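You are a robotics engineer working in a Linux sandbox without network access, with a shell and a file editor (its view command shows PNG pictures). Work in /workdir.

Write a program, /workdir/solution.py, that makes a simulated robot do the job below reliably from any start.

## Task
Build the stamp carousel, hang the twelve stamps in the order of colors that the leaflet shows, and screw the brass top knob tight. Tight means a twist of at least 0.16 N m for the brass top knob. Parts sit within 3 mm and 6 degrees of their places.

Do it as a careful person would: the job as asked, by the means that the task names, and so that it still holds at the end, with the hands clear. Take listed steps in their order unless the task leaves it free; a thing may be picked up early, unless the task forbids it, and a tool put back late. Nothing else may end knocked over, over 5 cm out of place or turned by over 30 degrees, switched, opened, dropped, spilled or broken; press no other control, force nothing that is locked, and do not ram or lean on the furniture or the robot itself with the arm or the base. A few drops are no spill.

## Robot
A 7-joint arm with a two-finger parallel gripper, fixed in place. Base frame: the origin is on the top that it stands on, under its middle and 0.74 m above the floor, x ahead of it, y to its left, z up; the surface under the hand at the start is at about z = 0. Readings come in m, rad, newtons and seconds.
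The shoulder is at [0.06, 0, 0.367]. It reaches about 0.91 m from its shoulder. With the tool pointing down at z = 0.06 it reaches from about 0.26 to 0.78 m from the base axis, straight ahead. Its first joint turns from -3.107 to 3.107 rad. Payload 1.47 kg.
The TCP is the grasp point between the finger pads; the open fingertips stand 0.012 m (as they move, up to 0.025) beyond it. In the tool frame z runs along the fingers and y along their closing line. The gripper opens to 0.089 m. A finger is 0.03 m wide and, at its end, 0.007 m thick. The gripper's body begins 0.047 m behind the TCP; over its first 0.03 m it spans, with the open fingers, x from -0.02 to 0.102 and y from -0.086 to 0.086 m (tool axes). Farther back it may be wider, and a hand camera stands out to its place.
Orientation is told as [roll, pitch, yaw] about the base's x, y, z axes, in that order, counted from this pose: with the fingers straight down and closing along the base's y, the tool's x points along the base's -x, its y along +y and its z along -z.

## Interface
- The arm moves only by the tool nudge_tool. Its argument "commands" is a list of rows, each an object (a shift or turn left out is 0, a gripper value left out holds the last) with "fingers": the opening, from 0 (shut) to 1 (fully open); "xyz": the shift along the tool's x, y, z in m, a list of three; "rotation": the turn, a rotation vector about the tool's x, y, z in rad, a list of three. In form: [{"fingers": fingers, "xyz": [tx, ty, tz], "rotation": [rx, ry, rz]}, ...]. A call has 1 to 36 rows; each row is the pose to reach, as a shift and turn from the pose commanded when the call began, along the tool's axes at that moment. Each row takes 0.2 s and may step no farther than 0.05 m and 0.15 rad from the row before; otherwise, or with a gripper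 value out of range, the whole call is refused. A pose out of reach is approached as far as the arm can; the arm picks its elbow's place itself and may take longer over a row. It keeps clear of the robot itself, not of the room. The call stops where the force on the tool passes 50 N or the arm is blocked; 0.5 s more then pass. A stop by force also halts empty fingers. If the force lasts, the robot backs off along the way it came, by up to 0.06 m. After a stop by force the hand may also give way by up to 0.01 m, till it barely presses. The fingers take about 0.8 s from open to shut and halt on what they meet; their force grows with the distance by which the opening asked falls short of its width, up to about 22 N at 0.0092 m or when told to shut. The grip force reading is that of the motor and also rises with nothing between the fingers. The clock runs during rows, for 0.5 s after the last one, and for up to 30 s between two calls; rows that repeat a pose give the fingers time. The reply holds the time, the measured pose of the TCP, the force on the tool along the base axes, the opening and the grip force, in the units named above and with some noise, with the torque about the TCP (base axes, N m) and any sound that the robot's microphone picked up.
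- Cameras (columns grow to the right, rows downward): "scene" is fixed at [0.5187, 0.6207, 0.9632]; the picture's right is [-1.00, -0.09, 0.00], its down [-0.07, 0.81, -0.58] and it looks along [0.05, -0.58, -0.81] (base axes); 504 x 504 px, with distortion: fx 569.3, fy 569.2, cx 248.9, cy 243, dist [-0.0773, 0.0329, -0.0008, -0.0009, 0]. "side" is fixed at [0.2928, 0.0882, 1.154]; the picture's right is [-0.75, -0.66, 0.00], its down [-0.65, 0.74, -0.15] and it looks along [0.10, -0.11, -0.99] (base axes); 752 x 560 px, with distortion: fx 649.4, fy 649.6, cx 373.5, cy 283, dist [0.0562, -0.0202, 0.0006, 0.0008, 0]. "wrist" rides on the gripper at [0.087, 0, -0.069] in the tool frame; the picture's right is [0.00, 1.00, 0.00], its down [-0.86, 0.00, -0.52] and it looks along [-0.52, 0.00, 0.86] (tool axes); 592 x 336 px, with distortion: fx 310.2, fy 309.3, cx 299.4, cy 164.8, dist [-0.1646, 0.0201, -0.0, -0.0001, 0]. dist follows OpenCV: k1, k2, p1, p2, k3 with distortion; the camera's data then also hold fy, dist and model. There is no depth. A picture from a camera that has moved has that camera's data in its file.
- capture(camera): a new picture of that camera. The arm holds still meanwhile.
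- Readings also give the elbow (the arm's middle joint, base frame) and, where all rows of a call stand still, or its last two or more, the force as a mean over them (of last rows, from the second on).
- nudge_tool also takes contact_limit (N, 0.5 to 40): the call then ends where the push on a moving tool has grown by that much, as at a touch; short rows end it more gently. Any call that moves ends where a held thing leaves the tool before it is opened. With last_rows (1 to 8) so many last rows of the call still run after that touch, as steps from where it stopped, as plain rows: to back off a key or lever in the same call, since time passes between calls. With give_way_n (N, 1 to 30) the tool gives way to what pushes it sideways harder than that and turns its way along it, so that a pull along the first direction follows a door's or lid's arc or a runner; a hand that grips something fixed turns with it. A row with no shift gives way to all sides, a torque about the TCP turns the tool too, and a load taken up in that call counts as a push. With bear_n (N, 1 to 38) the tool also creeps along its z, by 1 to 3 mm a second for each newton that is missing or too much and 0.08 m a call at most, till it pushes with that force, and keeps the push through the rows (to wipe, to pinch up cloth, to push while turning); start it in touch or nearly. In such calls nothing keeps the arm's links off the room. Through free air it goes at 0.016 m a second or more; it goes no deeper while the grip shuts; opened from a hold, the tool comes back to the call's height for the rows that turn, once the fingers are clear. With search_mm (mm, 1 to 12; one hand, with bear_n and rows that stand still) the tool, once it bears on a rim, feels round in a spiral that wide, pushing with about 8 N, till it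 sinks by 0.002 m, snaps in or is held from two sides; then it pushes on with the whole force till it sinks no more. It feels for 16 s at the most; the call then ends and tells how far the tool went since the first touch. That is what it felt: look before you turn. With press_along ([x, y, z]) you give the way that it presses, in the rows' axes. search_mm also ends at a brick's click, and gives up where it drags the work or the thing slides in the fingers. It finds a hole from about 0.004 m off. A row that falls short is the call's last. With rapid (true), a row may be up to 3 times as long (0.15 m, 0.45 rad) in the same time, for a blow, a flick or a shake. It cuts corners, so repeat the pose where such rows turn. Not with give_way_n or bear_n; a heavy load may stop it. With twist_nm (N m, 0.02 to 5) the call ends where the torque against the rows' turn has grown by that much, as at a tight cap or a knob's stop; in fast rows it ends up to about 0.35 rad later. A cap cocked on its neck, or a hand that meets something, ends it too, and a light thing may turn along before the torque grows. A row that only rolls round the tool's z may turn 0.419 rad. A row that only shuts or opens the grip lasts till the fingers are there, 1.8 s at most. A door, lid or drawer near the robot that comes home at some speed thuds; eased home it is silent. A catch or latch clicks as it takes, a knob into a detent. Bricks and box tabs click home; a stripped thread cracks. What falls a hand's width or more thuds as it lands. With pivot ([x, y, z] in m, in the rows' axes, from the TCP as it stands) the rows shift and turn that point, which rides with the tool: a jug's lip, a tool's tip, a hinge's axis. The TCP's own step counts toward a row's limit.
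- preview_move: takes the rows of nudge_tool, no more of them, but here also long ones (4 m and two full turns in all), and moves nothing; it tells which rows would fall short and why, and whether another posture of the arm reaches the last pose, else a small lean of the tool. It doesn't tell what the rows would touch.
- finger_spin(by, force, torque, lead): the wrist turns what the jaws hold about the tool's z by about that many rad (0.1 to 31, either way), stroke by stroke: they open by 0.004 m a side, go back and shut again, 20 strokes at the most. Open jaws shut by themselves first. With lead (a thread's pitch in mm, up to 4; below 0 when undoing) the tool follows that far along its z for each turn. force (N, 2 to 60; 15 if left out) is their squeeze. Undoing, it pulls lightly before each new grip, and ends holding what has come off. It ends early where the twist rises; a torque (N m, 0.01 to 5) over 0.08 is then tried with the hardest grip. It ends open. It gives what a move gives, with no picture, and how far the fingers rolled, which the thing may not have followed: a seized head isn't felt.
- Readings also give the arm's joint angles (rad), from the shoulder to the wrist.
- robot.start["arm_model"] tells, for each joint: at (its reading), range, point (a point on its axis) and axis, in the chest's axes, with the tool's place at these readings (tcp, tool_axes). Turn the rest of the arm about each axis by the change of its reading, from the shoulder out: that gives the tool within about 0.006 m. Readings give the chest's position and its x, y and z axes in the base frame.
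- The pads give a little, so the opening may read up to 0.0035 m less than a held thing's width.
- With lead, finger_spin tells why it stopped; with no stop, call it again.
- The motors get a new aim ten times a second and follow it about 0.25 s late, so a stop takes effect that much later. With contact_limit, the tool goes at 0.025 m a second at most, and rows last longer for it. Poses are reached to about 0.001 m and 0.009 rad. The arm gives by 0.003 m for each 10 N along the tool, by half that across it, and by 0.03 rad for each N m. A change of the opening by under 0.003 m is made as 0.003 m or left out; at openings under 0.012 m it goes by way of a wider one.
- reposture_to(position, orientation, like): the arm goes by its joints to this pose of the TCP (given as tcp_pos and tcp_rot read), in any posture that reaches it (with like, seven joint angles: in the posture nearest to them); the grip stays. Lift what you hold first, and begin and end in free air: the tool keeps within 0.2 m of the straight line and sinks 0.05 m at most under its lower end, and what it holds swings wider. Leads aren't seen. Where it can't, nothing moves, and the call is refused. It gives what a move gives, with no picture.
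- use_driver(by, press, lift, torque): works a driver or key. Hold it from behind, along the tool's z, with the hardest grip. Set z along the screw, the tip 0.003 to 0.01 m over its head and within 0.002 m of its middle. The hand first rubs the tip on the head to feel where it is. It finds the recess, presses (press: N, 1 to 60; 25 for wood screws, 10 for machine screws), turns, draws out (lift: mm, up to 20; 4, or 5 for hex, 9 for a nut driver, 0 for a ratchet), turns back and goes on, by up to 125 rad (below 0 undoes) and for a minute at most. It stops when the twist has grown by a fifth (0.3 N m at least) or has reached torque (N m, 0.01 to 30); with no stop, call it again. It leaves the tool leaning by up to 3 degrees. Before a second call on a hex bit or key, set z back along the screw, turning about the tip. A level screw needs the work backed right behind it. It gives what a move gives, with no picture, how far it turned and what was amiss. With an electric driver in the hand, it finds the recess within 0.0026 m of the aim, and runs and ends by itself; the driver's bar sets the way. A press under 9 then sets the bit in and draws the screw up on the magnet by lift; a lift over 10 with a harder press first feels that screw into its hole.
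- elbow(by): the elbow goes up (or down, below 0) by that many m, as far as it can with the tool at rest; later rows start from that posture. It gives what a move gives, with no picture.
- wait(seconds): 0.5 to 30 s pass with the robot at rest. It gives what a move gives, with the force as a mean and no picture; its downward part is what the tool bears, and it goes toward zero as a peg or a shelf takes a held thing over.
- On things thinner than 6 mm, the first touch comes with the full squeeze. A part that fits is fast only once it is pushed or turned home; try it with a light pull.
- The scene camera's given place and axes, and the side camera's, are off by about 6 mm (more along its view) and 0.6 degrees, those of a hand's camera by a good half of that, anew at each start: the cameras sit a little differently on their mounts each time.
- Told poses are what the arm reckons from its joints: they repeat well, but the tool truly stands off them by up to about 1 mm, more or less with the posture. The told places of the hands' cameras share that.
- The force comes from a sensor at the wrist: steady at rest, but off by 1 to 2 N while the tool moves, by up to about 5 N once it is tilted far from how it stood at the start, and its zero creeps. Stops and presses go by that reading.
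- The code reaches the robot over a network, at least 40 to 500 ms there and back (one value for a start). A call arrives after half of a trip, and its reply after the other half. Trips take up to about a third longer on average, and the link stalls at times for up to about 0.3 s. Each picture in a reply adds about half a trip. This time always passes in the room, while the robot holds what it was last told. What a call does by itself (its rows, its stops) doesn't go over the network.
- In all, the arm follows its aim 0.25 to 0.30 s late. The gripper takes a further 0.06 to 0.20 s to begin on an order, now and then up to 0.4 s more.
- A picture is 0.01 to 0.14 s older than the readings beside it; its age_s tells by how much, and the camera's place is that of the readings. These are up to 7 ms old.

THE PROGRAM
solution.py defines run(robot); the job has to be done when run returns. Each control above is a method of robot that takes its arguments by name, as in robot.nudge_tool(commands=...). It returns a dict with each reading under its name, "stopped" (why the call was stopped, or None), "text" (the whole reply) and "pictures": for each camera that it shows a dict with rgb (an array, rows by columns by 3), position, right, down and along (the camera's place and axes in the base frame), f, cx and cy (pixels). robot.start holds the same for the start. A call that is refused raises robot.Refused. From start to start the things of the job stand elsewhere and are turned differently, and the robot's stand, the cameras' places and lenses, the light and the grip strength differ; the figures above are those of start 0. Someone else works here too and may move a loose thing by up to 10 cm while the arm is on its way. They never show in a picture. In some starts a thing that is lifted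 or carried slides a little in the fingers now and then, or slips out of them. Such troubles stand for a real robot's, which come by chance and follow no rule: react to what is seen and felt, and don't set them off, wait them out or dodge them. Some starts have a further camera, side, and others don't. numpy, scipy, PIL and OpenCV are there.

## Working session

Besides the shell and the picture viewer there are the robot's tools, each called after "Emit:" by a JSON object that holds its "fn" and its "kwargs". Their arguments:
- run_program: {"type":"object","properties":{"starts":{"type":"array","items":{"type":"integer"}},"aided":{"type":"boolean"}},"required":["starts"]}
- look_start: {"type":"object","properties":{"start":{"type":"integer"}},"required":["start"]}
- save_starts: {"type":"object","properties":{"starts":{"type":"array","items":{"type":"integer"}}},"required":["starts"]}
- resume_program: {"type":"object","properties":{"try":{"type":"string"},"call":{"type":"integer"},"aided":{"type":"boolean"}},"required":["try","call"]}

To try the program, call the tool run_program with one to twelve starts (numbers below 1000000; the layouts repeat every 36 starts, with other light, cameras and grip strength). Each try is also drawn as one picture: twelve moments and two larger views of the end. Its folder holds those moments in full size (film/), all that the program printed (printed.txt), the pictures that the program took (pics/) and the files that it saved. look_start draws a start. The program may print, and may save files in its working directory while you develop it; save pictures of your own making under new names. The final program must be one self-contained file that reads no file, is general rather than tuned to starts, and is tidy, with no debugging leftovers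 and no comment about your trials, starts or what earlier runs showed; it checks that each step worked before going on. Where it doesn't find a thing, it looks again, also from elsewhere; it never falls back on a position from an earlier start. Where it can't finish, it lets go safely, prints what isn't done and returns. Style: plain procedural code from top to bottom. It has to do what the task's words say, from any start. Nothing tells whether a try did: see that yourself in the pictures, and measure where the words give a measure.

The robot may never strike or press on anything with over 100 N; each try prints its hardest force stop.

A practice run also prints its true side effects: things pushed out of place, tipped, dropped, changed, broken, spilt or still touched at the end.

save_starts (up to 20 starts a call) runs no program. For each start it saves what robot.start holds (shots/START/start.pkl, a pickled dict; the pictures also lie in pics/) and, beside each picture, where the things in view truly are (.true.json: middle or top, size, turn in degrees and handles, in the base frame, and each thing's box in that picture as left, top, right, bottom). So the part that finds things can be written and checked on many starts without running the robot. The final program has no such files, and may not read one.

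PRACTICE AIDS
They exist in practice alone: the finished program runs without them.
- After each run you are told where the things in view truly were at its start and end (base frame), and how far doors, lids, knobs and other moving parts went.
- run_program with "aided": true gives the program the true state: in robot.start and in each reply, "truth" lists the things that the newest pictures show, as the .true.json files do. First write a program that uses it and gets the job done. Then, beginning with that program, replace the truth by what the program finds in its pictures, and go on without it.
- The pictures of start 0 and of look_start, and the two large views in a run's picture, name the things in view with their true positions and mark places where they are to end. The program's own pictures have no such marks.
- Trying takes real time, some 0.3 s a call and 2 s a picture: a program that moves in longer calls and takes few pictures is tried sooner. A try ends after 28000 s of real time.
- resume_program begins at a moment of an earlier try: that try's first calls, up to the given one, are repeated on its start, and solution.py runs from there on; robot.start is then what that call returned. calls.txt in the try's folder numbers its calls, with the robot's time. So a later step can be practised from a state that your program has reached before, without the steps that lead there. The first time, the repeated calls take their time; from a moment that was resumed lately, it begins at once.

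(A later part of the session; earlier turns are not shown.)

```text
truly, at the end (base frame, m): carousel stand middle [0.314, -0.335, 0.115], turned -174.0 degrees; long sleeve middle [0.1, -0.237, 0.029], turned -180.0 degrees; large stamp rack middle [0.675, -0.392, 0.014], turned -180.0 degrees; red stamp middle [-0.033, -0.361, 0.032], turned -180.0 degrees; orange stamp middle [0.029, -0.423, 0.032], turned -180.0 degrees; yellow stamp middle [0.091, -0.299, 0.032], turned -180.0 degrees; green stamp middle [0.153, -0.361, 0.032], turned -180.0 degrees; teal stamp middle [-0.033, -0.299, 0.032], turned -180.0 degrees; blue stamp middle [0.153, -0.423, 0.032], turned -180.0 degrees; purple stamp middle [0.029, -0.361, 0.032], turned -180.0 degrees; pink stamp middle [-0.033, -0.423, 0.032], turned -180.0 degrees; long sleeve middle [0.02, -0.237, 0.029], turned -180.0 degrees; small stamp rack middle [0.532, -0.27, 0.014], turned -180.0 degrees; black stamp middle [0.091, -0.423, 0.032], turned -180.0 degrees; white stamp middle [0.029, -0.299, 0.032], turned -180.0 degrees; brown stamp middle [0.091, -0.361, 0.032], turned -180.0 degrees
53, 0.2354] [-0.002, -0.068, -1.598] F [0.0, 0.2, 0.1] M [-0.03, 0.02, 0.01] w 0.0888 0.1 q [-1.23, 0.89, 1.16, 1.56, -0.91, 1.28, -1.46]
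   [16] picture v006 wrist racks
   [17] nudge5 t38 [0.6063, -0.2562, 0.3299] [-0.002, -0.068, -1.598] F [0.0, 0.3, 0.2] M [-0.05, 0.0, 0.0] w 0.0888 0.1 q [-1.21, 0.79, 1.24, 1.41, -0.81, 1.46, -1.53]
   [18] nudge9 t40 [0.3203, -0.3144, 0.3068] [0.002, -0.082, -1.975] F [-0.2, 0.2, 0.0] M [-0.03, 0.0, 0.01] w 0.0888 0.1 q [-2.59, 0.7, 1.96, 2.28, -0.76, 1.26, -1.43]
   [19] picture v007 wrist stand
   [20] nudge12 t44 [0.3326, -0.3439, 0.3069] [0.0, -0.086, 2.906] F [-0.3, 0.3, -0.1] M [-0.03, -0.02, 0.01] w 0.0888 0.1 q [-2.51, 0.25, 1.71, 2.11, -0.32, 1.16, -0.4]
   [21] picture v008 wrist stand
   [22] nudge9 t47 [0.0679, -0.4176, 0.3284] [-0.009, -0.028, 1.901] F [0.1, 0.1, -0.2] M [0.0, 0.04, 0.0] w 0.0888 0.0 q [-3.06, 0.95, 1.91, 2.12, -0.86, 1.52, 0.38]
   [23] nudge5 t49 [0.0675, -0.4175, 0.2297] [-0.007, -0.031, 1.902] F [-0.1, 0.3, -0.1] M [-0.04, 0.0, 0.01] w 0.0888 0.1 q [-3.02, 0.99, 1.7, 2.26, -1.02, 1.33, 0.44]
   [24] picture v009 wrist stamps
   [25] nudge5 t51 [0.0673, -0.4181, 0.331] [-0.007, -0.03, 1.902] F [-0.1, 0.2, -0.4] M [-0.02, 0.0, 0.0] w 0.0888 0.1 q [-3.06, 0.95, 1.92, 2.11, -0.85, 1.53, 0.38]
   [26] nudge11 t54 [0.1196, -0.3692, 0.3292] [0.0, -0.03, 3.114] F [-0.3, 0.3, -0.1] M [-0.05, -0.04, 0.0] w 0.0888 0.0 q [-2.96, 1.16, 2.06, 2.26, -0.97, 1.67, -0.55]
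   [27] nudge4 t55 [0.1195, -0.3688, 0.2558] [0.0, -0.03, 3.115] F [0.0, 0.2, 0.3] M [-0.03, 0.01, 0.0] w 0.0888 0.1 q [-2.98, 1.21, 1.9, 2.39, -1.11, 1.55, -0.52]
   [28] picture v010 wrist stamps
   [29] nudge4 t57 [0.1182, -0.369, 0.3306] [0.002, -0.028, 3.115] F [-0.2, 0.2, -0.1] M [-0.02, 0.0, 0.01] w 0.0888 0.1 q [-2.96, 1.17, 2.06, 2.26, -0.97, 1.68, -0.55]
   [30] nudge9 t60 [-0.0969, -0.4609, 0.33] [0.005, -0.44, -2.269] F [-0.2, 0.2, 0.4] M [-0.01, -0.01, 0.01] w 0.0888 0.1 q [-3.06, 1.72, 2.14, 2.27, -1.78, 2.02, -1.86]
   [31] nudge7 t64 [-0.096, -0.461, 0.247] [-0.004, -0.443, -2.267] F [0.0, 0.3, 0.3] M [-0.02, 0.0, 0.0] w 0.0888 0.0 q [-3.06, 2.05, 2.03, 2.41, -2.12, 2.12, -1.96] out of reach, approached as far as the arm can: row 4 (row 4: joint 1, 2 at its end (1 is at the shoulder); short by 0.005 m and 0.0 rad)
   [32] picture v011 wrist leaflet
   [33] nudge4 t66 [-0.096, -0.4608, 0.3299] [-0.004, -0.443, -2.267] F [-0.3, 0.3, 0.1] M [-0.04, -0.02, 0.02] w 0.0888 0.0 q [-2.99, 1.81, 2.2, 2.28, -1.86, 2.13, -1.88]

start 4: the program ran to its end; ended at 64 s after 33 calls; force stops 0; side effects: none; picture: runs/011_start4/film.png
truly, at the start (base frame, m): carousel stand middle [0.4, -0.366, 0.115], turned -177.0 degrees; long sleeve middle [0.2, -0.237, 0.029], turned -180.0 degrees; large stamp rack middle [0.738, -0.368, 0.014], turned 171.0 degrees; red stamp middle [0.067, -0.361, 0.032], turned -180.0 degrees; orange stamp middle [0.129, -0.423, 0.032], turned -180.0 degrees; yellow stamp middle [0.191, -0.299, 0.032], turned -180.0 degrees; green stamp middle [0.253, -0.361, 0.032], turned -180.0 degrees; teal stamp middle [0.067, -0.299, 0.032], turned -180.0 degrees; blue stamp middle [0.253, -0.423, 0.032], turned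 -180.0 degrees; purple stamp middle [0.129, -0.361, 0.032], turned -180.0 degrees; pink stamp middle [0.067, -0.423, 0.032], turned -180.0 degrees; long sleeve middle [0.12, -0.237, 0.029], turned -180.0 degrees; small stamp rack middle [0.616, -0.224, 0.014], turned 171.0 degrees; black stamp middle [0.191, -0.423, 0.032], turned -180.0 degrees; white stamp middle [0.129, -0.299, 0.032], turned -180.0 degrees; brown stamp middle [0.191, -0.361, 0.032], turned -180.0 degrees
truly, at the end (base frame, m): carousel stand middle [0.4, -0.366, 0.115], turned -177.0 degrees; long sleeve middle [0.2, -0.237, 0.029], turned -180.0 degrees; large stamp rack middle [0.738, -0.368, 0.014], turned 171.0 degrees; red stamp middle [0.067, -0.361, 0.032], turned -180.0 degrees; orange stamp middle [0.129, -0.423, 0.032], turned -180.0 degrees; yellow stamp middle [0.191, -0.299, 0.032], turned -180.0 degrees; green stamp middle [0.253, -0.361, 0.032], turned -180.0 degrees; teal stamp middle [0.067, -0.299, 0.032], turned -180.0 degrees; blue stamp middle [0.253, -0.423, 0.032], turned -180.0 degrees; purple stamp middle [0.129, -0.361, 0.032], turned -180.0 degrees; pink stamp middle [0.067, -0.423, 0.032], turned -180.0 degrees; long sleeve middle [0.12, -0.237, 0.029], turned -180.0 degrees; small stamp rack middle [0.616, -0.224, 0.014], turned 171.0 degrees; black stamp middle [0.191, -0.423, 0.032], turned -180.0 degrees; white stamp middle [0.129, -0.299, 0.032], turned -180.0 degrees; brown stamp middle [0.191, -0.361, 0.032], turned -180.0 degrees
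1.499] F [0.0, -0.1, 0.1] M [0.03, -0.01, 0.0] w 0.0889 0.1 q [-0.66, 0.71, 0.57, 1.12, -0.43, 1.4, -1.78]
   [15] nudge5 t34 [0.672, -0.2206, 0.2347] [-0.002, -0.059, -1.501] F [-0.1, -0.2, 0.1] M [0.03, -0.03, 0.02] w 0.0889 0.1 q [-0.69, 0.76, 0.54, 1.32, -0.46, 1.16, -1.74]
   [16] picture v006 wrist racks
   [17] nudge5 t35 [0.6717, -0.2204, 0.3305] [0.0, -0.059, -1.501] F [0.1, -0.1, -0.1] M [0.03, 0.01, 0.0] w 0.0889 0.1 q [-0.65, 0.7, 0.55, 1.12, -0.41, 1.39, -1.79]
   [18] nudge9 t38 [0.4056, -0.3467, 0.3065] [0.002, -0.077, -1.871] F [-0.1, 0.0, 0.0] M [0.01, -0.01, 0.0] w 0.0889 0.1 q [-1.23, 0.07, 0.48, 2.04, -0.12, 1.01, -1.96]
   [19] picture v007 wrist stand
   [20] nudge12 t41 [0.4226, -0.3714, 0.3069] [0.002, -0.08, 3.009] F [0.1, 0.0, -0.2] M [0.02, 0.01, 0.01] w 0.0889 0.1 q [-1.13, 0.25, 0.4, 1.8, -0.15, 1.18, -0.55]
   [21] picture v008 wrist stand
   [22] nudge8 t44 [0.1813, -0.4117, 0.3306] [0.005, -0.024, 2.166] F [0.2, -0.1, 0.1] M [0.03, 0.04, 0.01] w 0.0889 0.1 q [-1.37, -0.12, 0.09, 2.15, -0.0, 1.13, -0.31]
   [23] nudge5 t45 [0.1815, -0.4115, 0.2295] [0.005, -0.028, 2.168] F [0.2, -0.1, 0.1] M [0.01, 0.03, 0.01] w 0.0889 0.1 q [-1.35, 0.02, 0.07, 2.32, -0.02, 0.83, -0.29]
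   [24] picture v009 wrist stamps
   [25] nudge5 t47 [0.1801, -0.4115, 0.3307] [0.005, -0.024, 2.167] F [-0.1, 0.0, -0.1] M [0.0, -0.02, 0.0] w 0.0889 0.1 q [-1.32, -0.12, 0.04, 2.16, -0.01, 1.13, -0.3]
   [26] nudge11 t50 [0.2171, -0.3514, 0.3293] [0.0, -0.023, -2.896] F [-0.4, 0.1, 0.1] M [-0.01, -0.07, 0.03] w 0.0889 0.0 q [-1.22, -0.28, 0.08, 2.32, -0.0, 1.1, -1.39]
   [27] nudge4 t51 [0.2176, -0.3504, 0.2561] [0.0, -0.023, -2.894] F [0.2, 0.0, -0.1] M [0.01, 0.02, 0.0] w 0.0889 0.0 q [-1.2, -0.18, 0.07, 2.46, -0.01, 0.87, -1.38]
   [28] picture v010 wrist stamps
   [29] nudge4 t53 [0.2174, -0.3514, 0.3304] [0.0, -0.023, -2.894] F [0.0, -0.2, -0.2] M [0.04, 0.0, 0.01] w 0.0889 0.1 q [-1.24, -0.28, 0.1, 2.32, 0.0, 1.11, -1.4]
   [30] nudge7 t55 [0.0024, -0.4585, 0.3295] [0.002, -0.439, -2.274] F [0.0, 0.1, 0.4] M [0.03, -0.02, 0.01] w 0.0889 0.1 q [-1.45, -0.24, -0.16, 2.4, -0.49, 0.68, -2.13]
   [31] nudge7 t62 [0.0037, -0.4606, 0.1793] [0.002, -0.441, -2.274] F [0.1, 0.0, -0.1] M [0.0, 0.02, 0.01] w 0.0889 0.0 q [-1.48, 0.11, -0.22, 2.49, -0.92, 0.27, -1.7]
   [32] picture v011 wrist leaflet
   [33] nudge7 t64 [0.003, -0.4594, 0.33] [0.002, -0.44, -2.274] F [0.1, 0.0, -0.1] M [0.0, 0.01, 0.01] w 0.0889 0.1 q [-1.46, -0.24, -0.14, 2.4, -0.49, 0.68, -2.13]

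start 5: the program ran to its end; ended at 59 s after 33 calls; force stops 0; side effects: none; picture: runs/011_start5/film.png
truly, at the start (base frame, m): carousel stand middle [0.414, 0.022, 0.115], turned -159.0 degrees; long sleeve middle [0.203, -0.062, 0.029], turned -135.0 degrees; large stamp rack middle [0.676, 0.253, 0.014], turned -131.0 degrees; red stamp middle [0.197, -0.243, 0.032], turned -135.0 degrees; orange stamp middle [0.284, -0.243, 0.032], turned -135.0 degrees; yellow stamp middle [0.24, -0.112, 0.032], turned -135.0 degrees; green stamp middle [0.328, -0.112, 0.032], turned -135.0 degrees; teal stamp middle [0.153, -0.199, 0.032], turned -135.0 degrees; blue stamp middle [0.372, -0.156, 0.032], turned -135.0 degrees; purple stamp middle [0.24, -0.199, 0.032], turned -135.0 degrees; pink stamp middle [0.24, -0.287, 0.032], turned -135.0 degrees; long sleeve middle [0.146, -0.118, 0.029], turned -135.0 degrees; small stamp rack middle [0.49, 0.225, 0.014], turned -131.0 degrees; black stamp middle [0.328, -0.199, 0.032], turned -135.0 degrees; white stamp middle [0.197, -0.156, 0.032], turned -135.0 degrees; brown stamp middle [0.284, -0.156, 0.032], turned -135.0 degrees
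truly, at the end (base frame, m): carousel stand middle [0.414, 0.022, 0.115], turned -159.0 degrees; long sleeve middle [0.203, -0.062, 0.029], turned -135.0 degrees; large stamp rack middle [0.676, 0.253, 0.014], turned -131.0 degrees; red stamp middle [0.197, -0.243, 0.032], turned -135.0 degrees; orange stamp middle [0.284, -0.243, 0.032], turned -135.0 degrees; yellow stamp middle [0.24, -0.112, 0.032], turned -135.0 degrees; green stamp middle [0.328, -0.112, 0.032], turned -135.0 degrees; teal stamp middle [0.153, -0.199, 0.032], turned -135.0 degrees; blue stamp middle [0.372, -0.156, 0.032], turned -135.0 degrees; purple stamp middle [0.24, -0.199, 0.032], turned -135.0 degrees; pink stamp middle [0.24, -0.287, 0.032], turned -135.0 degrees; long sleeve middle [0.146, -0.118, 0.029], turned -135.0 degrees; small stamp rack middle [0.49, 0.225, 0.014], turned -131.0 degrees; black stamp middle [0.328, -0.199, 0.032], turned -135.0 degrees; white stamp middle [0.197, -0.156, 0.032], turned -135.0 degrees; brown stamp middle [0.284, -0.156, 0.032], turned -135.0 degrees
0.08, 0.0] w 0.0889 0.1 q [-0.38, 0.45, 1.14, 1.74, -0.49, 1.24, -1.64]
   [15] nudge5 t28 [0.5229, 0.2833, 0.2345] [-0.002, -0.054, -0.618] F [-0.1, 0.1, -0.2] M [-0.02, -0.02, -0.01] w 0.0889 0.0 q [-0.31, 0.56, 1.02, 1.87, -0.62, 1.03, -1.55]
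   [16] picture v006 wrist racks
   [17] nudge5 t30 [0.522, 0.2837, 0.3308] [0.0, -0.054, -0.618] F [-0.4, -0.1, -0.3] M [0.01, -0.06, -0.01] w 0.0889 0.1 q [-0.39, 0.45, 1.15, 1.74, -0.49, 1.24, -1.64]
   [18] nudge8 t32 [0.4014, 0.0369, 0.3077] [0.007, -0.084, -0.998] F [-0.2, 0.1, -0.2] M [-0.02, -0.04, -0.01] w 0.0889 0.0 q [-0.7, -0.62, 0.76, 2.52, 0.4, 1.08, -2.36]
   [19] picture v007 wrist stand
   [20] nudge12 t35 [0.4337, 0.0313, 0.3062] [-0.002, -0.085, -2.401] F [-0.1, 0.2, -0.2] M [-0.03, -0.04, -0.01] w 0.0889 0.0 q [-1.18, -0.63, 1.12, 2.31, 0.52, 1.24, -1.1]
   [21] picture v008 wrist stand
   [22] nudge10 t38 [0.308, -0.2098, 0.3312] [0.002, -0.026, 2.735] F [-0.1, 0.3, -0.4] M [-0.04, 0.0, 0.0] w 0.0889 0.0 q [-1.63, -0.7, 0.77, 2.45, 0.47, 1.29, -0.73]
   [23] nudge5 t40 [0.3096, -0.2086, 0.2294] [0.002, -0.028, 2.737] F [0.0, 0.3, -0.3] M [-0.04, -0.01, 0.0] w 0.0889 0.1 q [-1.66, -0.56, 0.97, 2.64, 0.55, 0.95, -0.72]
   [24] picture v009 wrist stamps
   [25] nudge5 t42 [0.3088, -0.2097, 0.3303] [0.004, -0.025, 2.737] F [-0.1, 0.2, -0.2] M [-0.01, -0.02, 0.0] w 0.0889 0.0 q [-1.62, -0.7, 0.77, 2.46, 0.47, 1.28, -0.73]
   [26] nudge11 t45 [0.3068, -0.1389, 0.3296] [0.003, -0.023, -2.321] F [0.0, 0.2, -0.4] M [-0.05, -0.01, 0.01] w 0.0889 0.1 q [-1.18, -0.79, 0.56, 2.59, 0.38, 1.28, -1.7]
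   [27] nudge4 t46 [0.307, -0.1395, 0.2565] [0.002, -0.023, -2.319] F [-0.1, 0.1, -0.3] M [-0.02, -0.02, -0.01] w 0.0889 0.0 q [-1.17, -0.7, 0.65, 2.75, 0.45, 1.03, -1.7]
   [28] picture v010 wrist stamps
   [29] nudge4 t48 [0.3077, -0.1384, 0.3305] [0.003, -0.023, -2.319] F [0.0, 0.2, -0.3] M [-0.03, -0.02, -0.01] w 0.0889 0.1 q [-1.17, -0.79, 0.55, 2.59, 0.38, 1.28, -1.69]
   [30] nudge9 t50 [0.2203, -0.3577, 0.3286] [0.0, -0.436, -1.489] F [0.0, 0.1, -0.2] M [-0.04, 0.0, -0.05] w 0.0889 0.0 q [-1.33, -0.55, 0.24, 2.68, -0.06, 0.59, -2.71]
   [31] nudge6 t57 [0.2207, -0.3587, 0.1804] [-0.003, -0.44, -1.49] F [-0.3, 0.2, 0.0] M [-0.04, -0.04, -0.02] w 0.0889 0.0 q [-2.07, -0.16, 0.87, 2.81, -0.67, 0.02, -2.16]
   [32] picture v011 wrist leaflet
   [33] nudge6 t59 [0.2216, -0.3578, 0.3307] [-0.002, -0.44, -1.49] F [-0.1, 0.1, 0.0] M [-0.03, 0.0, -0.04] w 0.0889 0.0 q [-1.32, -0.55, 0.23, 2.68, -0.09, 0.6, -2.68]

start 8: the program ran to its end; ended at 65 s after 33 calls; force stops 0; side effects: none; picture: runs/011_start8/film.png
truly, at the start (base frame, m): carousel stand middle [0.4, 0.026, 0.115], turned -153.0 degrees; long sleeve middle [0.203, -0.062, 0.029], turned -135.0 degrees; large stamp rack middle [0.675, 0.251, 0.014], turned -130.0 degrees; red stamp middle [0.197, -0.243, 0.032], turned -135.0 degrees; orange stamp middle [0.284, -0.243, 0.032], turned -135.0 degrees; yellow stamp middle [0.24, -0.112, 0.032], turned -135.0 degrees; green stamp middle [0.328, -0.112, 0.032], turned -135.0 degrees; teal stamp middle [0.153, -0.199, 0.032], turned -135.0 degrees; blue stamp middle [0.372, -0.156, 0.032], turned -135.0 degrees; purple stamp middle [0.24, -0.199, 0.032], turned -135.0 degrees; pink stamp middle [0.24, -0.287, 0.032],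 turned -135.0 degrees; long sleeve middle [0.146, -0.118, 0.029], turned -135.0 degrees; small stamp rack middle [0.49, 0.22, 0.014], turned -130.0 degrees; black stamp middle [0.328, -0.199, 0.032], turned -135.0 degrees; white stamp middle [0.197, -0.156, 0.032], turned -135.0 degrees; brown stamp middle [0.284, -0.156, 0.032], turned -135.0 degrees
truly, at the end (base frame, m): carousel stand middle [0.4, 0.026, 0.115], turned -153.0 degrees; long sleeve middle [0.203, -0.062, 0.029], turned -135.0 degrees; large stamp rack middle [0.675, 0.251, 0.014], turned -130.0 degrees; red stamp middle [0.197, -0.243, 0.032], turned -135.0 degrees; orange stamp middle [0.284, -0.243, 0.032], turned -135.0 degrees; yellow stamp middle [0.24, -0.112, 0.032], turned -135.0 degrees; green stamp middle [0.328, -0.112, 0.032], turned -135.0 degrees; teal stamp middle [0.153, -0.199, 0.032], turned -135.0 degrees; blue stamp middle [0.372, -0.156, 0.032], turned -135.0 degrees; purple stamp middle [0.24, -0.199, 0.032], turned -135.0 degrees; pink stamp middle [0.24, -0.287, 0.032], turned -135.0 degrees; long sleeve middle [0.146, -0.118, 0.029], turned -135.0 degrees; small stamp rack middle [0.49, 0.22, 0.014], turned -130.0 degrees; black stamp middle [0.328, -0.199, 0.032], turned -135.0 degrees; white stamp middle [0.197, -0.156, 0.032], turned -135.0 degrees; brown stamp middle [0.284, -0.156, 0.032], turned -135.0 degrees
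0.058, -0.623] F [0.3, 0.1, -0.2] M [-0.02, 0.03, 0.0] w 0.0889 0.1 q [-0.54, 0.72, 1.46, 1.72, -0.79, 1.39, -1.46]
   [15] nudge5 t31 [0.5214, 0.2774, 0.235] [0.003, -0.056, -0.627] F [0.0, 0.1, 0.0] M [-0.01, 0.0, 0.0] w 0.0889 0.0 q [-0.5, 0.81, 1.33, 1.86, -0.92, 1.2, -1.38]
   [16] picture v006 wrist racks
   [17] nudge5 t34 [0.5231, 0.2784, 0.3312] [0.005, -0.056, -0.625] F [0.2, 0.1, -0.1] M [-0.02, 0.02, 0.01] w 0.0889 0.0 q [-0.54, 0.72, 1.46, 1.72, -0.79, 1.39, -1.46]
   [18] nudge8 t36 [0.3851, 0.0344, 0.3069] [-0.001, -0.079, -1.004] F [0.3, 0.2, -0.3] M [-0.04, 0.05, 0.0] w 0.0889 0.0 q [-1.78, 0.99, 2.18, 2.5, -0.84, 1.44, -1.28]
   [19] picture v007 wrist stand
   [20] nudge12 t39 [0.4145, 0.0312, 0.3067] [0.0, -0.082, -2.398] F [0.2, -0.2, -0.1] M [0.02, 0.01, 0.0] w 0.0889 0.0 q [-1.88, 0.61, 2.15, 2.37, -0.56, 1.28, -0.16]
   [21] picture v008 wrist stand
   [22] nudge10 t42 [0.3089, -0.2079, 0.33] [-0.003, -0.026, 2.742] F [0.0, 0.1, -0.2] M [-0.03, 0.0, 0.0] w 0.0889 0.1 q [-2.65, 0.91, 2.22, 2.43, -0.68, 1.44, 0.34]
   [23] nudge5 t44 [0.3077, -0.2072, 0.2284] [-0.002, -0.028, 2.743] F [0.3, -0.1, 0.2] M [0.01, 0.04, 0.0] w 0.0889 0.1 q [-2.62, 0.83, 1.98, 2.61, -0.84, 1.15, 0.37]
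   [24] picture v009 wrist stamps
   [25] nudge5 t46 [0.3078, -0.2063, 0.3306] [0.0, -0.021, 2.743] F [0.1, -0.3, 0.1] M [0.03, 0.01, -0.01] w 0.0889 0.1 q [-2.66, 0.9, 2.24, 2.44, -0.67, 1.43, 0.33]
   [26] nudge11 t49 [0.3047, -0.1399, 0.3299] [0.0, -0.023, -2.321] F [0.4, 0.0, 0.0] M [-0.01, 0.06, -0.01] w 0.0889 0.1 q [-2.42, 1.17, 2.3, 2.54, -0.78, 1.62, -0.54]
   [27] nudge4 t51 [0.3047, -0.1379, 0.2554] [-0.002, -0.023, -2.325] F [0.1, 0.0, 0.1] M [0.0, 0.01, 0.0] w 0.0889 0.0 q [-2.45, 1.18, 2.11, 2.69, -0.94, 1.45, -0.52]
   [28] picture v010 wrist stamps
   [29] nudge4 t53 [0.3042, -0.14, 0.3312] [0.0, -0.021, -2.323] F [0.0, -0.2, -0.4] M [0.02, 0.0, -0.01] w 0.0889 0.0 q [-2.42, 1.18, 2.3, 2.53, -0.78, 1.62, -0.54]
   [30] nudge9 t55 [0.2197, -0.3603, 0.329] [0.0, -0.438, -1.487] F [0.9, 1.5, -0.7] M [-0.24, 0.08, -0.07] w 0.0889 0.1 q [-2.7, 1.48, 2.17, 2.54, -1.45, 1.73, -1.8]
   [31] nudge6 t62 [0.2194, -0.3599, 0.1806] [-0.002, -0.44, -1.489] F [0.7, 1.3, -0.6] M [-0.24, 0.05, -0.05] w 0.0889 0.1 q [-2.81, 1.54, 1.69, 2.72, -1.88, 1.52, -1.73]
   [32] picture v011 wrist leaflet
   [33] nudge6 t64 [0.2197, -0.3605, 0.3302] [0.0, -0.438, -1.489] F [0.8, 1.4, -0.7] M [-0.24, 0.08, -0.06] w 0.0889 0.0 q [-2.7, 1.47, 2.17, 2.54, -1.44, 1.72, -1.8]

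start 11: the program ran to its end; ended at 66 s after 33 calls; force stops 0; side effects: none; picture: runs/011_start11/film.png
truly, at the start (base frame, m): carousel stand middle [0.317, 0.322, 0.115], turned -115.0 degrees; long sleeve middle [0.237, 0.1, 0.029], turned -90.0 degrees; large stamp rack middle [0.361, 0.657, 0.014], turned -90.0 degrees; red stamp middle [0.361, -0.033, 0.032], turned -90.0 degrees; orange stamp middle [0.423, 0.029, 0.032], turned -90.0 degrees; yellow stamp middle [0.299, 0.091, 0.032], turned -90.0 degrees; green stamp middle [0.361, 0.153, 0.032], turned -90.0 degrees; teal stamp middle [0.299, -0.033, 0.032], turned -90.0 degrees; blue stamp middle [0.423, 0.153, 0.032], turned -90.0 degrees; purple stamp middle [0.361, 0.029, 0.032], turned -90.0 degrees; pink stamp middle [0.423, -0.033, 0.032], turned -90.0 degrees; long sleeve middle [0.237, 0.02, 0.029], turned -90.0 degrees; small stamp rack middle [0.239, 0.514, 0.014], turned -90.0 degrees; black stamp middle [0.423, 0.091, 0.032], turned -90.0 degrees; white stamp middle [0.299, 0.029, 0.032], turned -90.0 degrees; brown stamp middle [0.361, 0.091, 0.032], turned -90.0 degrees
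truly, at the end (base frame, m): carousel stand middle [0.317, 0.322, 0.115], turned -115.0 degrees; long sleeve middle [0.237, 0.1, 0.029], turned -90.0 degrees; large stamp rack middle [0.361, 0.657, 0.014], turned -90.0 degrees; red stamp middle [0.361, -0.033, 0.032], turned -90.0 degrees; orange stamp middle [0.423, 0.029, 0.032], turned -90.0 degrees; yellow stamp middle [0.299, 0.091, 0.032], turned -90.0 degrees; green stamp middle [0.361, 0.153, 0.032], turned -90.0 degrees; teal stamp middle [0.299, -0.033, 0.032], turned -90.0 degrees; blue stamp middle [0.423, 0.153, 0.032], turned -90.0 degrees; purple stamp middle [0.361, 0.029, 0.032], turned -90.0 degrees; pink stamp middle [0.423, -0.033, 0.032], turned -90.0 degrees; long sleeve middle [0.237, 0.02, 0.029], turned -90.0 degrees; small stamp rack middle [0.239, 0.514, 0.014], turned -90.0 degrees; black stamp middle [0.423, 0.091, 0.032], turned -90.0 degrees; white stamp middle [0.299, 0.029, 0.032], turned -90.0 degrees; brown stamp middle [0.361, 0.091, 0.032], turned -90.0 degrees
79, 0.5755, 0.3304] [0.0, -0.068, 0.132] F [0.2, -0.1, 0.2] M [0.01, 0.04, -0.01] w 0.0888 0.1 q [0.44, 1.02, 1.54, 1.4, -1.09, 1.64, -1.42]
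   [15] nudge5 t31 [0.2268, 0.5754, 0.2352] [0.0, -0.068, 0.129] F [-0.1, 0.2, 0.3] M [-0.04, 0.0, 0.0] w 0.0888 0.0 q [0.41, 1.13, 1.45, 1.56, -1.2, 1.48, -1.35]
   [16] picture v006 wrist racks
   [17] nudge5 t33 [0.2271, 0.5756, 0.3304] [0.0, -0.068, 0.131] F [0.0, 0.0, 0.1] M [0.0, 0.0, -0.02] w 0.0888 0.0 q [0.44, 1.03, 1.54, 1.4, -1.1, 1.64, -1.42]
   [18] nudge8 t36 [0.2971, 0.3303, 0.307] [0.0, -0.08, -0.142] F [-0.1, 0.3, 0.4] M [-0.06, 0.01, 0.0] w 0.0888 0.1 q [-0.55, 1.1, 1.96, 2.24, -1.05, 1.58, -1.22]
   [19] picture v007 wrist stand
   [20] nudge12 t40 [0.3176, 0.3507, 0.3068] [-0.002, -0.078, -1.538] F [0.0, -0.1, 0.2] M [0.01, 0.0, -0.01] w 0.0888 0.0 q [-0.5, 0.8, 1.77, 2.08, -0.8, 1.44, -0.03]
   [21] picture v008 wrist stand
   [22] nudge10 t43 [0.4115, 0.077, 0.3312] [0.002, -0.032, -2.628] F [0.1, -0.1, 0.1] M [0.01, 0.03, -0.02] w 0.0888 0.0 q [-1.49, 0.98, 2.08, 2.3, -0.8, 1.53, 0.43]
   [23] nudge5 t45 [0.4107, 0.0777, 0.2291] [0.003, -0.035, -2.627] F [-0.1, -0.1, 0.1] M [0.01, -0.02, 0.01] w 0.0888 0.1 q [-1.46, 1.0, 1.83, 2.46, -1.0, 1.31, 0.48]
   [24] picture v009 wrist stamps
   [25] nudge5 t47 [0.4113, 0.0768, 0.331] [0.002, -0.032, -2.627] F [0.2, 0.0, 0.2] M [0.0, 0.04, 0.0] w 0.0888 0.1 q [-1.5, 0.98, 2.08, 2.3, -0.8, 1.53, 0.42]
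   [26] nudge11 t50 [0.355, 0.1157, 0.329] [-0.001, -0.028, -1.4] F [-0.1, 0.2, 0.1] M [-0.02, -0.01, 0.0] w 0.0888 0.0 q [-1.32, 1.23, 2.18, 2.43, -0.9, 1.7, -0.5]
   [27] nudge4 t52 [0.356, 0.1169, 0.2561] [-0.001, -0.028, -1.402] F [0.2, 0.1, 0.1] M [0.0, 0.03, -0.01] w 0.0888 0.1 q [-1.35, 1.28, 2.0, 2.56, -1.06, 1.58, -0.47]
   [28] picture v010 wrist stamps
   [29] nudge4 t54 [0.3549, 0.1158, 0.3306] [0.002, -0.026, -1.402] F [0.3, 0.1, 0.2] M [-0.01, 0.04, -0.02] w 0.0888 0.1 q [-1.33, 1.23, 2.19, 2.43, -0.9, 1.7, -0.5]
   [30] nudge8 t56 [0.4613, -0.0992, 0.3297] [-0.002, -0.44, -0.702] F [0.1, -0.1, 0.4] M [0.04, 0.03, -0.03] w 0.0888 0.0 q [-1.68, 1.48, 2.14, 2.47, -1.5, 1.82, -1.66]
   [31] nudge6 t63 [0.4615, -0.0984, 0.1799] [0.0, -0.442, -0.703] F [0.6, 0.0, 0.3] M [0.03, 0.09, -0.06] w 0.0888 0.1 q [-1.78, 1.57, 1.7, 2.64, -1.9, 1.63, -1.6]
   [32] picture v011 wrist leaflet
   [33] nudge7 t66 [0.4604, -0.0982, 0.3304] [0.002, -0.445, -0.702] F [0.2, -0.1, 0.4] M [0.05, 0.05, -0.03] w 0.0888 0.1 q [-1.67, 1.48, 2.15, 2.48, -1.51, 1.83, -1.66]

start 12: the program ran to its end; ended at 61 s after 33 calls; force stops 0; side effects: none; picture: runs/011_start12/film.png
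truly, at the start (base frame, m): carousel stand middle [0.31, 0.424, 0.115], turned -76.0 degrees; long sleeve middle [0.237, 0.2, 0.029], turned -90.0 degrees; large stamp rack middle [0.362, 0.735, 0.014], turned -90.0 degrees; red stamp middle [0.361, 0.067, 0.032], turned -90.0 degrees; orange stamp middle [0.423, 0.129, 0.032], turned -90.0 degrees; yellow stamp middle [0.299, 0.191, 0.032], turned -90.0 degrees; green stamp middle [0.361, 0.253, 0.032], turned -90.0 degrees; teal stamp middle [0.299, 0.067, 0.032], turned -90.0 degrees; blue stamp middle [0.423, 0.253, 0.032], turned -90.0 degrees; purple stamp middle [0.361, 0.129, 0.032], turned -90.0 degrees; pink stamp middle [0.423, 0.067, 0.032], turned -90.0 degrees; long sleeve middle [0.237, 0.12, 0.029], turned -90.0 degrees; small stamp rack middle [0.24, 0.592, 0.014], turned -90.0 degrees; black stamp middle [0.423, 0.191, 0.032], turned -90.0 degrees; white stamp middle [0.299, 0.129, 0.032], turned -90.0 degrees; brown stamp middle [0.361, 0.191, 0.032], turned -90.0 degrees
truly, at the end (base frame, m): carousel stand middle [0.31, 0.424, 0.115], turned -76.0 degrees; long sleeve middle [0.237, 0.2, 0.029], turned -90.0 degrees; large stamp rack middle [0.362, 0.735, 0.014], turned -90.0 degrees; red stamp middle [0.361, 0.067, 0.032], turned -90.0 degrees; orange stamp middle [0.423, 0.129, 0.032], turned -90.0 degrees; yellow stamp middle [0.299, 0.191, 0.032], turned -90.0 degrees; green stamp middle [0.361, 0.253, 0.032], turned -90.0 degrees; teal stamp middle [0.299, 0.067, 0.032], turned -90.0 degrees; blue stamp middle [0.423, 0.253, 0.032], turned -90.0 degrees; purple stamp middle [0.361, 0.129, 0.032], turned -90.0 degrees; pink stamp middle [0.423, 0.067, 0.032], turned -90.0 degrees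; long sleeve middle [0.237, 0.12, 0.029], turned -90.0 degrees; small stamp rack middle [0.24, 0.592, 0.014], turned -90.0 degrees; black stamp middle [0.423, 0.191, 0.032], turned -90.0 degrees; white stamp middle [0.299, 0.129, 0.032], turned -90.0 degrees; brown stamp middle [0.361, 0.191, 0.032], turned -90.0 degrees
0.005, -0.061, 0.178] F [0.4, -0.1, 0.0] M [0.02, 0.05, 0.0] w 0.0888 0.1 q [1.11, 0.8, 0.46, 0.93, -0.39, 1.45, -1.84]
   [15] nudge5 t30 [0.2265, 0.6501, 0.2344] [0.003, -0.061, 0.174] F [0.0, 0.0, 0.4] M [-0.01, 0.0, -0.01] w 0.0888 0.0 q [1.06, 0.82, 0.46, 1.18, -0.42, 1.19, -1.78]
   [16] picture v006 wrist racks
   [17] nudge5 t32 [0.2254, 0.6514, 0.3306] [0.005, -0.061, 0.176] F [0.4, 0.0, -0.2] M [0.0, 0.06, 0.0] w 0.0888 0.0 q [1.1, 0.8, 0.47, 0.94, -0.39, 1.45, -1.83]
   [18] nudge7 t34 [0.2861, 0.4165, 0.3066] [0.0, -0.084, -0.022] F [0.3, 0.0, 0.0] M [0.01, 0.03, 0.0] w 0.0888 0.1 q [0.61, 0.01, 0.49, 2.1, -0.09, 1.0, -1.96]
   [19] picture v007 wrist stand
   [20] nudge12 t37 [0.3058, 0.4407, 0.3063] [-0.007, -0.08, -1.407] F [1.1, -0.2, 0.0] M [0.04, 0.16, -0.02] w 0.0888 0.1 q [0.69, 0.2, 0.43, 1.86, -0.14, 1.17, -0.57]
   [21] picture v008 wrist stand
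   [22] nudge8 t40 [0.4031, 0.1899, 0.3312] [0.0, -0.024, -2.34] F [0.5, 0.2, -0.1] M [-0.03, 0.07, 0.0] w 0.0888 0.1 q [0.42, -0.24, 0.08, 2.28, 0.01, 1.13, -0.3]
   [23] nudge5 t41 [0.4045, 0.1896, 0.2288] [0.002, -0.026, -2.337] F [0.2, -0.1, 0.3] M [0.02, 0.03, 0.0] w 0.0888 0.1 q [0.42, -0.09, 0.09, 2.44, -0.0, 0.82, -0.3]
   [24] picture v009 wrist stamps
   [25] nudge5 t43 [0.4045, 0.1911, 0.3308] [0.004, -0.024, -2.337] F [0.3, -0.1, 0.2] M [0.02, 0.04, -0.01] w 0.0888 0.1 q [0.42, -0.24, 0.09, 2.27, 0.01, 1.13, -0.31]
   [26] nudge11 t46 [0.3367, 0.213, 0.33] [0.002, -0.026, -1.11] F [0.1, 0.0, -0.1] M [0.01, 0.02, 0.0] w 0.0888 0.2 q [0.63, -0.41, 0.03, 2.43, -0.01, 1.12, -1.36]
   [27] nudge4 t48 [0.3368, 0.212, 0.2548] [0.0, -0.026, -1.112] F [-0.1, -0.2, -0.3] M [0.02, -0.02, 0.01] w 0.0888 0.0 q [0.63, -0.31, 0.04, 2.57, -0.02, 0.88, -1.35]
   [28] picture v010 wrist stamps
   [29] nudge4 t49 [0.3366, 0.2131, 0.3305] [0.002, -0.026, -1.112] F [0.5, 0.1, -0.4] M [-0.01, 0.07, -0.01] w 0.0888 0.0 q [0.63, -0.41, 0.04, 2.43, -0.01, 1.12, -1.36]
   [30] nudge7 t52 [0.4604, 0.0025, 0.3299] [-0.002, -0.442, -0.694] F [0.5, -0.3, -0.4] M [0.03, 0.05, -0.02] w 0.0888 0.2 q [0.37, -0.44, -0.21, 2.55, -0.6, 0.81, -1.91]
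   [31] nudge7 t58 [0.4589, 0.0038, 0.1787] [-0.003, -0.443, -0.694] F [0.6, -0.6, -0.1] M [0.08, 0.08, 0.0] w 0.0888 0.1 q [0.23, -0.06, -0.2, 2.67, -1.03, 0.36, -1.46]
   [32] picture v011 wrist leaflet
   [33] nudge7 t61 [0.4598, 0.0032, 0.3307] [-0.002, -0.443, -0.694] F [0.4, -0.5, -0.2] M [0.07, 0.04, 0.0] w 0.0888 0.0 q [0.35, -0.44, -0.19, 2.55, -0.59, 0.81, -1.92]

start 13: the program ran to its end; ended at 75 s after 33 calls; force stops 0; side effects: none; picture: runs/011_start13/film.png
truly, at the start (base frame, m): carousel stand middle [0.544, 0.06, 0.115], turned -141.0 degrees; long sleeve middle [0.309, -0.026, 0.029], turned -135.0 degrees; large stamp rack middle [0.825, 0.262, 0.014], turned -133.0 degrees; red stamp middle [0.303, -0.208, 0.032], turned -135.0 degrees; orange stamp middle [0.39, -0.208, 0.032], turned -135.0 degrees; yellow stamp middle [0.346, -0.076, 0.032], turned -135.0 degrees; green stamp middle [0.434, -0.076, 0.032], turned -135.0 degrees; teal stamp middle [0.259, -0.164, 0.032], turned -135.0 degrees; blue stamp middle [0.478, -0.12, 0.032], turned -135.0 degrees; purple stamp middle [0.346, -0.164, 0.032], turned -135.0 degrees; pink stamp middle [0.346, -0.252, 0.032], turned -135.0 degrees; long sleeve middle [0.252, -0.083, 0.029], turned -135.0 degrees; small stamp rack middle [0.638, 0.24, 0.014], turned -133.0 degrees; black stamp middle [0.434, -0.164, 0.032], turned -135.0 degrees; white stamp middle [0.303, -0.12, 0.032], turned -135.0 degrees; brown stamp middle [0.39, -0.12, 0.032], turned -135.0 degrees
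truly, at the end (base frame, m): carousel stand middle [0.544, 0.06, 0.115], turned -141.0 degrees; long sleeve middle [0.309, -0.026, 0.029], turned -135.0 degrees; large stamp rack middle [0.825, 0.262, 0.014], turned -133.0 degrees; red stamp middle [0.303, -0.208, 0.032], turned -135.0 degrees; orange stamp middle [0.39, -0.208, 0.032], turned -135.0 degrees; yellow stamp middle [0.346, -0.076, 0.032], turned -135.0 degrees; green stamp middle [0.434, -0.076, 0.032], turned -135.0 degrees; teal stamp middle [0.259, -0.164, 0.032], turned -135.0 degrees; blue stamp middle [0.478, -0.12, 0.032], turned -135.0 degrees; purple stamp middle [0.346, -0.164, 0.032], turned -135.0 degrees; pink stamp middle [0.346, -0.252, 0.032], turned -135.0 degrees; long sleeve middle [0.252, -0.083, 0.029], turned -135.0 degrees; small stamp rack middle [0.638, 0.24, 0.014], turned -133.0 degrees; black stamp middle [0.434, -0.164, 0.032], turned -135.0 degrees; white stamp middle [0.303, -0.12, 0.032], turned -135.0 degrees; brown stamp middle [0.39, -0.12, 0.032], turned -135.0 degrees
, 0.1, 0.0] M [-0.03, 0.03, -0.02] w 0.0888 0.1 q [0.28, 0.88, 0.44, 0.79, -0.39, 1.5, -1.86]
   [15] nudge5 t36 [0.6749, 0.2971, 0.2349] [0.002, -0.058, -0.693] F [0.1, 0.1, 0.1] M [-0.01, 0.02, 0.0] w 0.0888 0.0 q [0.22, 0.88, 0.44, 1.08, -0.41, 1.24, -1.8]
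   [16] picture v006 wrist racks
   [17] nudge5 t39 [0.6755, 0.2982, 0.3309] [0.005, -0.058, -0.693] F [0.1, -0.2, 0.0] M [0.01, 0.01, 0.0] w 0.0888 0.1 q [0.28, 0.88, 0.44, 0.79, -0.39, 1.51, -1.86]
   [18] nudge8 t41 [0.5381, 0.0731, 0.3067] [0.0, -0.085, -0.934] F [0.1, 0.0, 0.1] M [-0.01, 0.04, -0.01] w 0.0888 0.1 q [-0.24, 0.04, 0.42, 2.06, -0.11, 1.0, -1.96]
   [19] picture v007 wrist stand
   [20] nudge12 t46 [0.5657, 0.072, 0.307] [-0.005, -0.08, -2.325] F [0.1, 0.0, -0.3] M [-0.01, 0.02, -0.01] w 0.0888 0.1 q [-0.14, 0.22, 0.32, 1.83, -0.12, 1.18, -0.58]
   [21] picture v008 wrist stand
   [22] nudge8 t49 [0.4159, -0.1582, 0.3299] [-0.004, -0.024, 3.028] F [0.0, -0.2, -0.2] M [0.02, 0.02, -0.02] w 0.0888 0.0 q [-0.49, -0.25, 0.07, 2.29, 0.01, 1.13, -0.32]
   [23] nudge5 t51 [0.4174, -0.1586, 0.2301] [-0.002, -0.028, 3.03] F [-0.4, -0.1, -0.2] M [0.01, -0.06, -0.01] w 0.0888 0.1 q [-0.48, -0.1, 0.07, 2.44, 0.0, 0.82, -0.3]
   [24] picture v009 wrist stamps
   [25] nudge5 t54 [0.4168, -0.1575, 0.3302] [0.0, -0.026, 3.03] F [0.0, 0.1, -0.2] M [-0.01, 0.01, -0.01] w 0.0888 0.1 q [-0.47, -0.25, 0.06, 2.28, 0.01, 1.13, -0.31]
   [26] nudge11 t57 [0.3954, -0.094, 0.3297] [0.004, -0.024, -2.032] F [0.1, -0.1, -0.3] M [0.01, 0.03, 0.0] w 0.0888 0.1 q [-0.27, -0.41, 0.01, 2.44, -0.02, 1.12, -1.36]
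   [27] nudge4 t59 [0.3957, -0.094, 0.2557] [0.002, -0.024, -2.033] F [-0.1, -0.2, 0.0] M [0.02, -0.01, 0.0] w 0.0888 0.0 q [-0.27, -0.31, 0.01, 2.58, -0.03, 0.88, -1.35]
   [28] picture v010 wrist stamps
   [29] nudge4 t62 [0.3959, -0.0933, 0.331] [0.004, -0.024, -2.033] F [0.1, 0.0, -0.3] M [0.0, 0.0, -0.01] w 0.0888 0.1 q [-0.26, -0.41, 0.0, 2.43, -0.03, 1.12, -1.35]
   [30] nudge7 t64 [0.3276, -0.3249, 0.3294] [-0.005, -0.44, -1.48] F [0.5, 0.2, 0.0] M [-0.01, 0.07, -0.04] w 0.0888 0.0 q [-0.49, -0.39, -0.27, 2.52, -0.59, 0.75, -2.03]
   [31] nudge6 t72 [0.3277, -0.3256, 0.1809] [-0.005, -0.44, -1.482] F [0.5, 0.3, 0.1] M [-0.03, 0.07, -0.04] w 0.0888 0.1 q [-0.6, -0.0, -0.29, 2.62, -1.01, 0.29, -1.6]
   [32] picture v011 wrist leaflet
   [33] nudge6 t75 [0.3267, -0.325, 0.3301] [-0.003, -0.44, -1.482] F [0.4, 0.2, -0.4] M [-0.06, 0.06, -0.03] w 0.0888 0.0 q [-0.48, -0.39, -0.28, 2.52, -0.6, 0.75, -2.03]

start 18: the program ran to its end; ended at 72 s after 33 calls; force stops 0; side effects: none; picture: runs/011_start18/film.png
truly, at the start (base frame, m): carousel stand middle [0.313, 0.429, 0.115], turned -84.0 degrees; long sleeve middle [0.237, 0.2, 0.029], turned -90.0 degrees; large stamp rack middle [0.374, 0.739, 0.014], turned -88.0 degrees; red stamp middle [0.361, 0.067, 0.032], turned -90.0 degrees; orange stamp middle [0.423, 0.129, 0.032], turned -90.0 degrees; yellow stamp middle [0.299, 0.191, 0.032], turned -90.0 degrees; green stamp middle [0.361, 0.253, 0.032], turned -90.0 degrees; teal stamp middle [0.299, 0.067, 0.032], turned -90.0 degrees; blue stamp middle [0.423, 0.253, 0.032], turned -90.0 degrees; purple stamp middle [0.361, 0.129, 0.032], turned -90.0 degrees; pink stamp middle [0.423, 0.067, 0.032], turned -90.0 degrees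; long sleeve middle [0.237, 0.12, 0.029], turned -90.0 degrees; small stamp rack middle [0.258, 0.591, 0.014], turned -88.0 degrees; black stamp middle [0.423, 0.191, 0.032], turned -90.0 degrees; white stamp middle [0.299, 0.129, 0.032], turned -90.0 degrees; brown stamp middle [0.361, 0.191, 0.032], turned -90.0 degrees
truly, at the end (base frame, m): carousel stand middle [0.313, 0.429, 0.115], turned -84.0 degrees; long sleeve middle [0.237, 0.2, 0.029], turned -90.0 degrees; large stamp rack middle [0.374, 0.739, 0.014], turned -88.0 degrees; red stamp middle [0.361, 0.067, 0.032], turned -90.0 degrees; orange stamp middle [0.423, 0.129, 0.032], turned -90.0 degrees; yellow stamp middle [0.299, 0.191, 0.032], turned -90.0 degrees; green stamp middle [0.361, 0.253, 0.032], turned -90.0 degrees; teal stamp middle [0.299, 0.067, 0.032], turned -90.0 degrees; blue stamp middle [0.423, 0.253, 0.032], turned -90.0 degrees; purple stamp middle [0.361, 0.129, 0.032], turned -90.0 degrees; pink stamp middle [0.423, 0.067, 0.032], turned -90.0 degrees; long sleeve middle [0.237, 0.12, 0.029], turned -90.0 degrees; small stamp rack middle [0.258, 0.591, 0.014], turned -88.0 degrees; black stamp middle [0.423, 0.191, 0.032], turned -90.0 degrees; white stamp middle [0.299, 0.129, 0.032], turned -90.0 degrees; brown stamp middle [0.361, 0.191, 0.032], turned -90.0 degrees
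[0.06, -0.12, 0.01] w 0.0888 0.0 q [1.13, 0.84, 0.41, 0.86, -0.35, 1.48, -1.86]
   [15] nudge5 t34 [0.2421, 0.6532, 0.2356] [-0.002, -0.056, 0.157] F [-1.0, -0.4, -0.8] M [0.06, -0.15, 0.01] w 0.0888 0.1 q [1.1, 0.85, 0.37, 1.11, -0.35, 1.22, -1.83]
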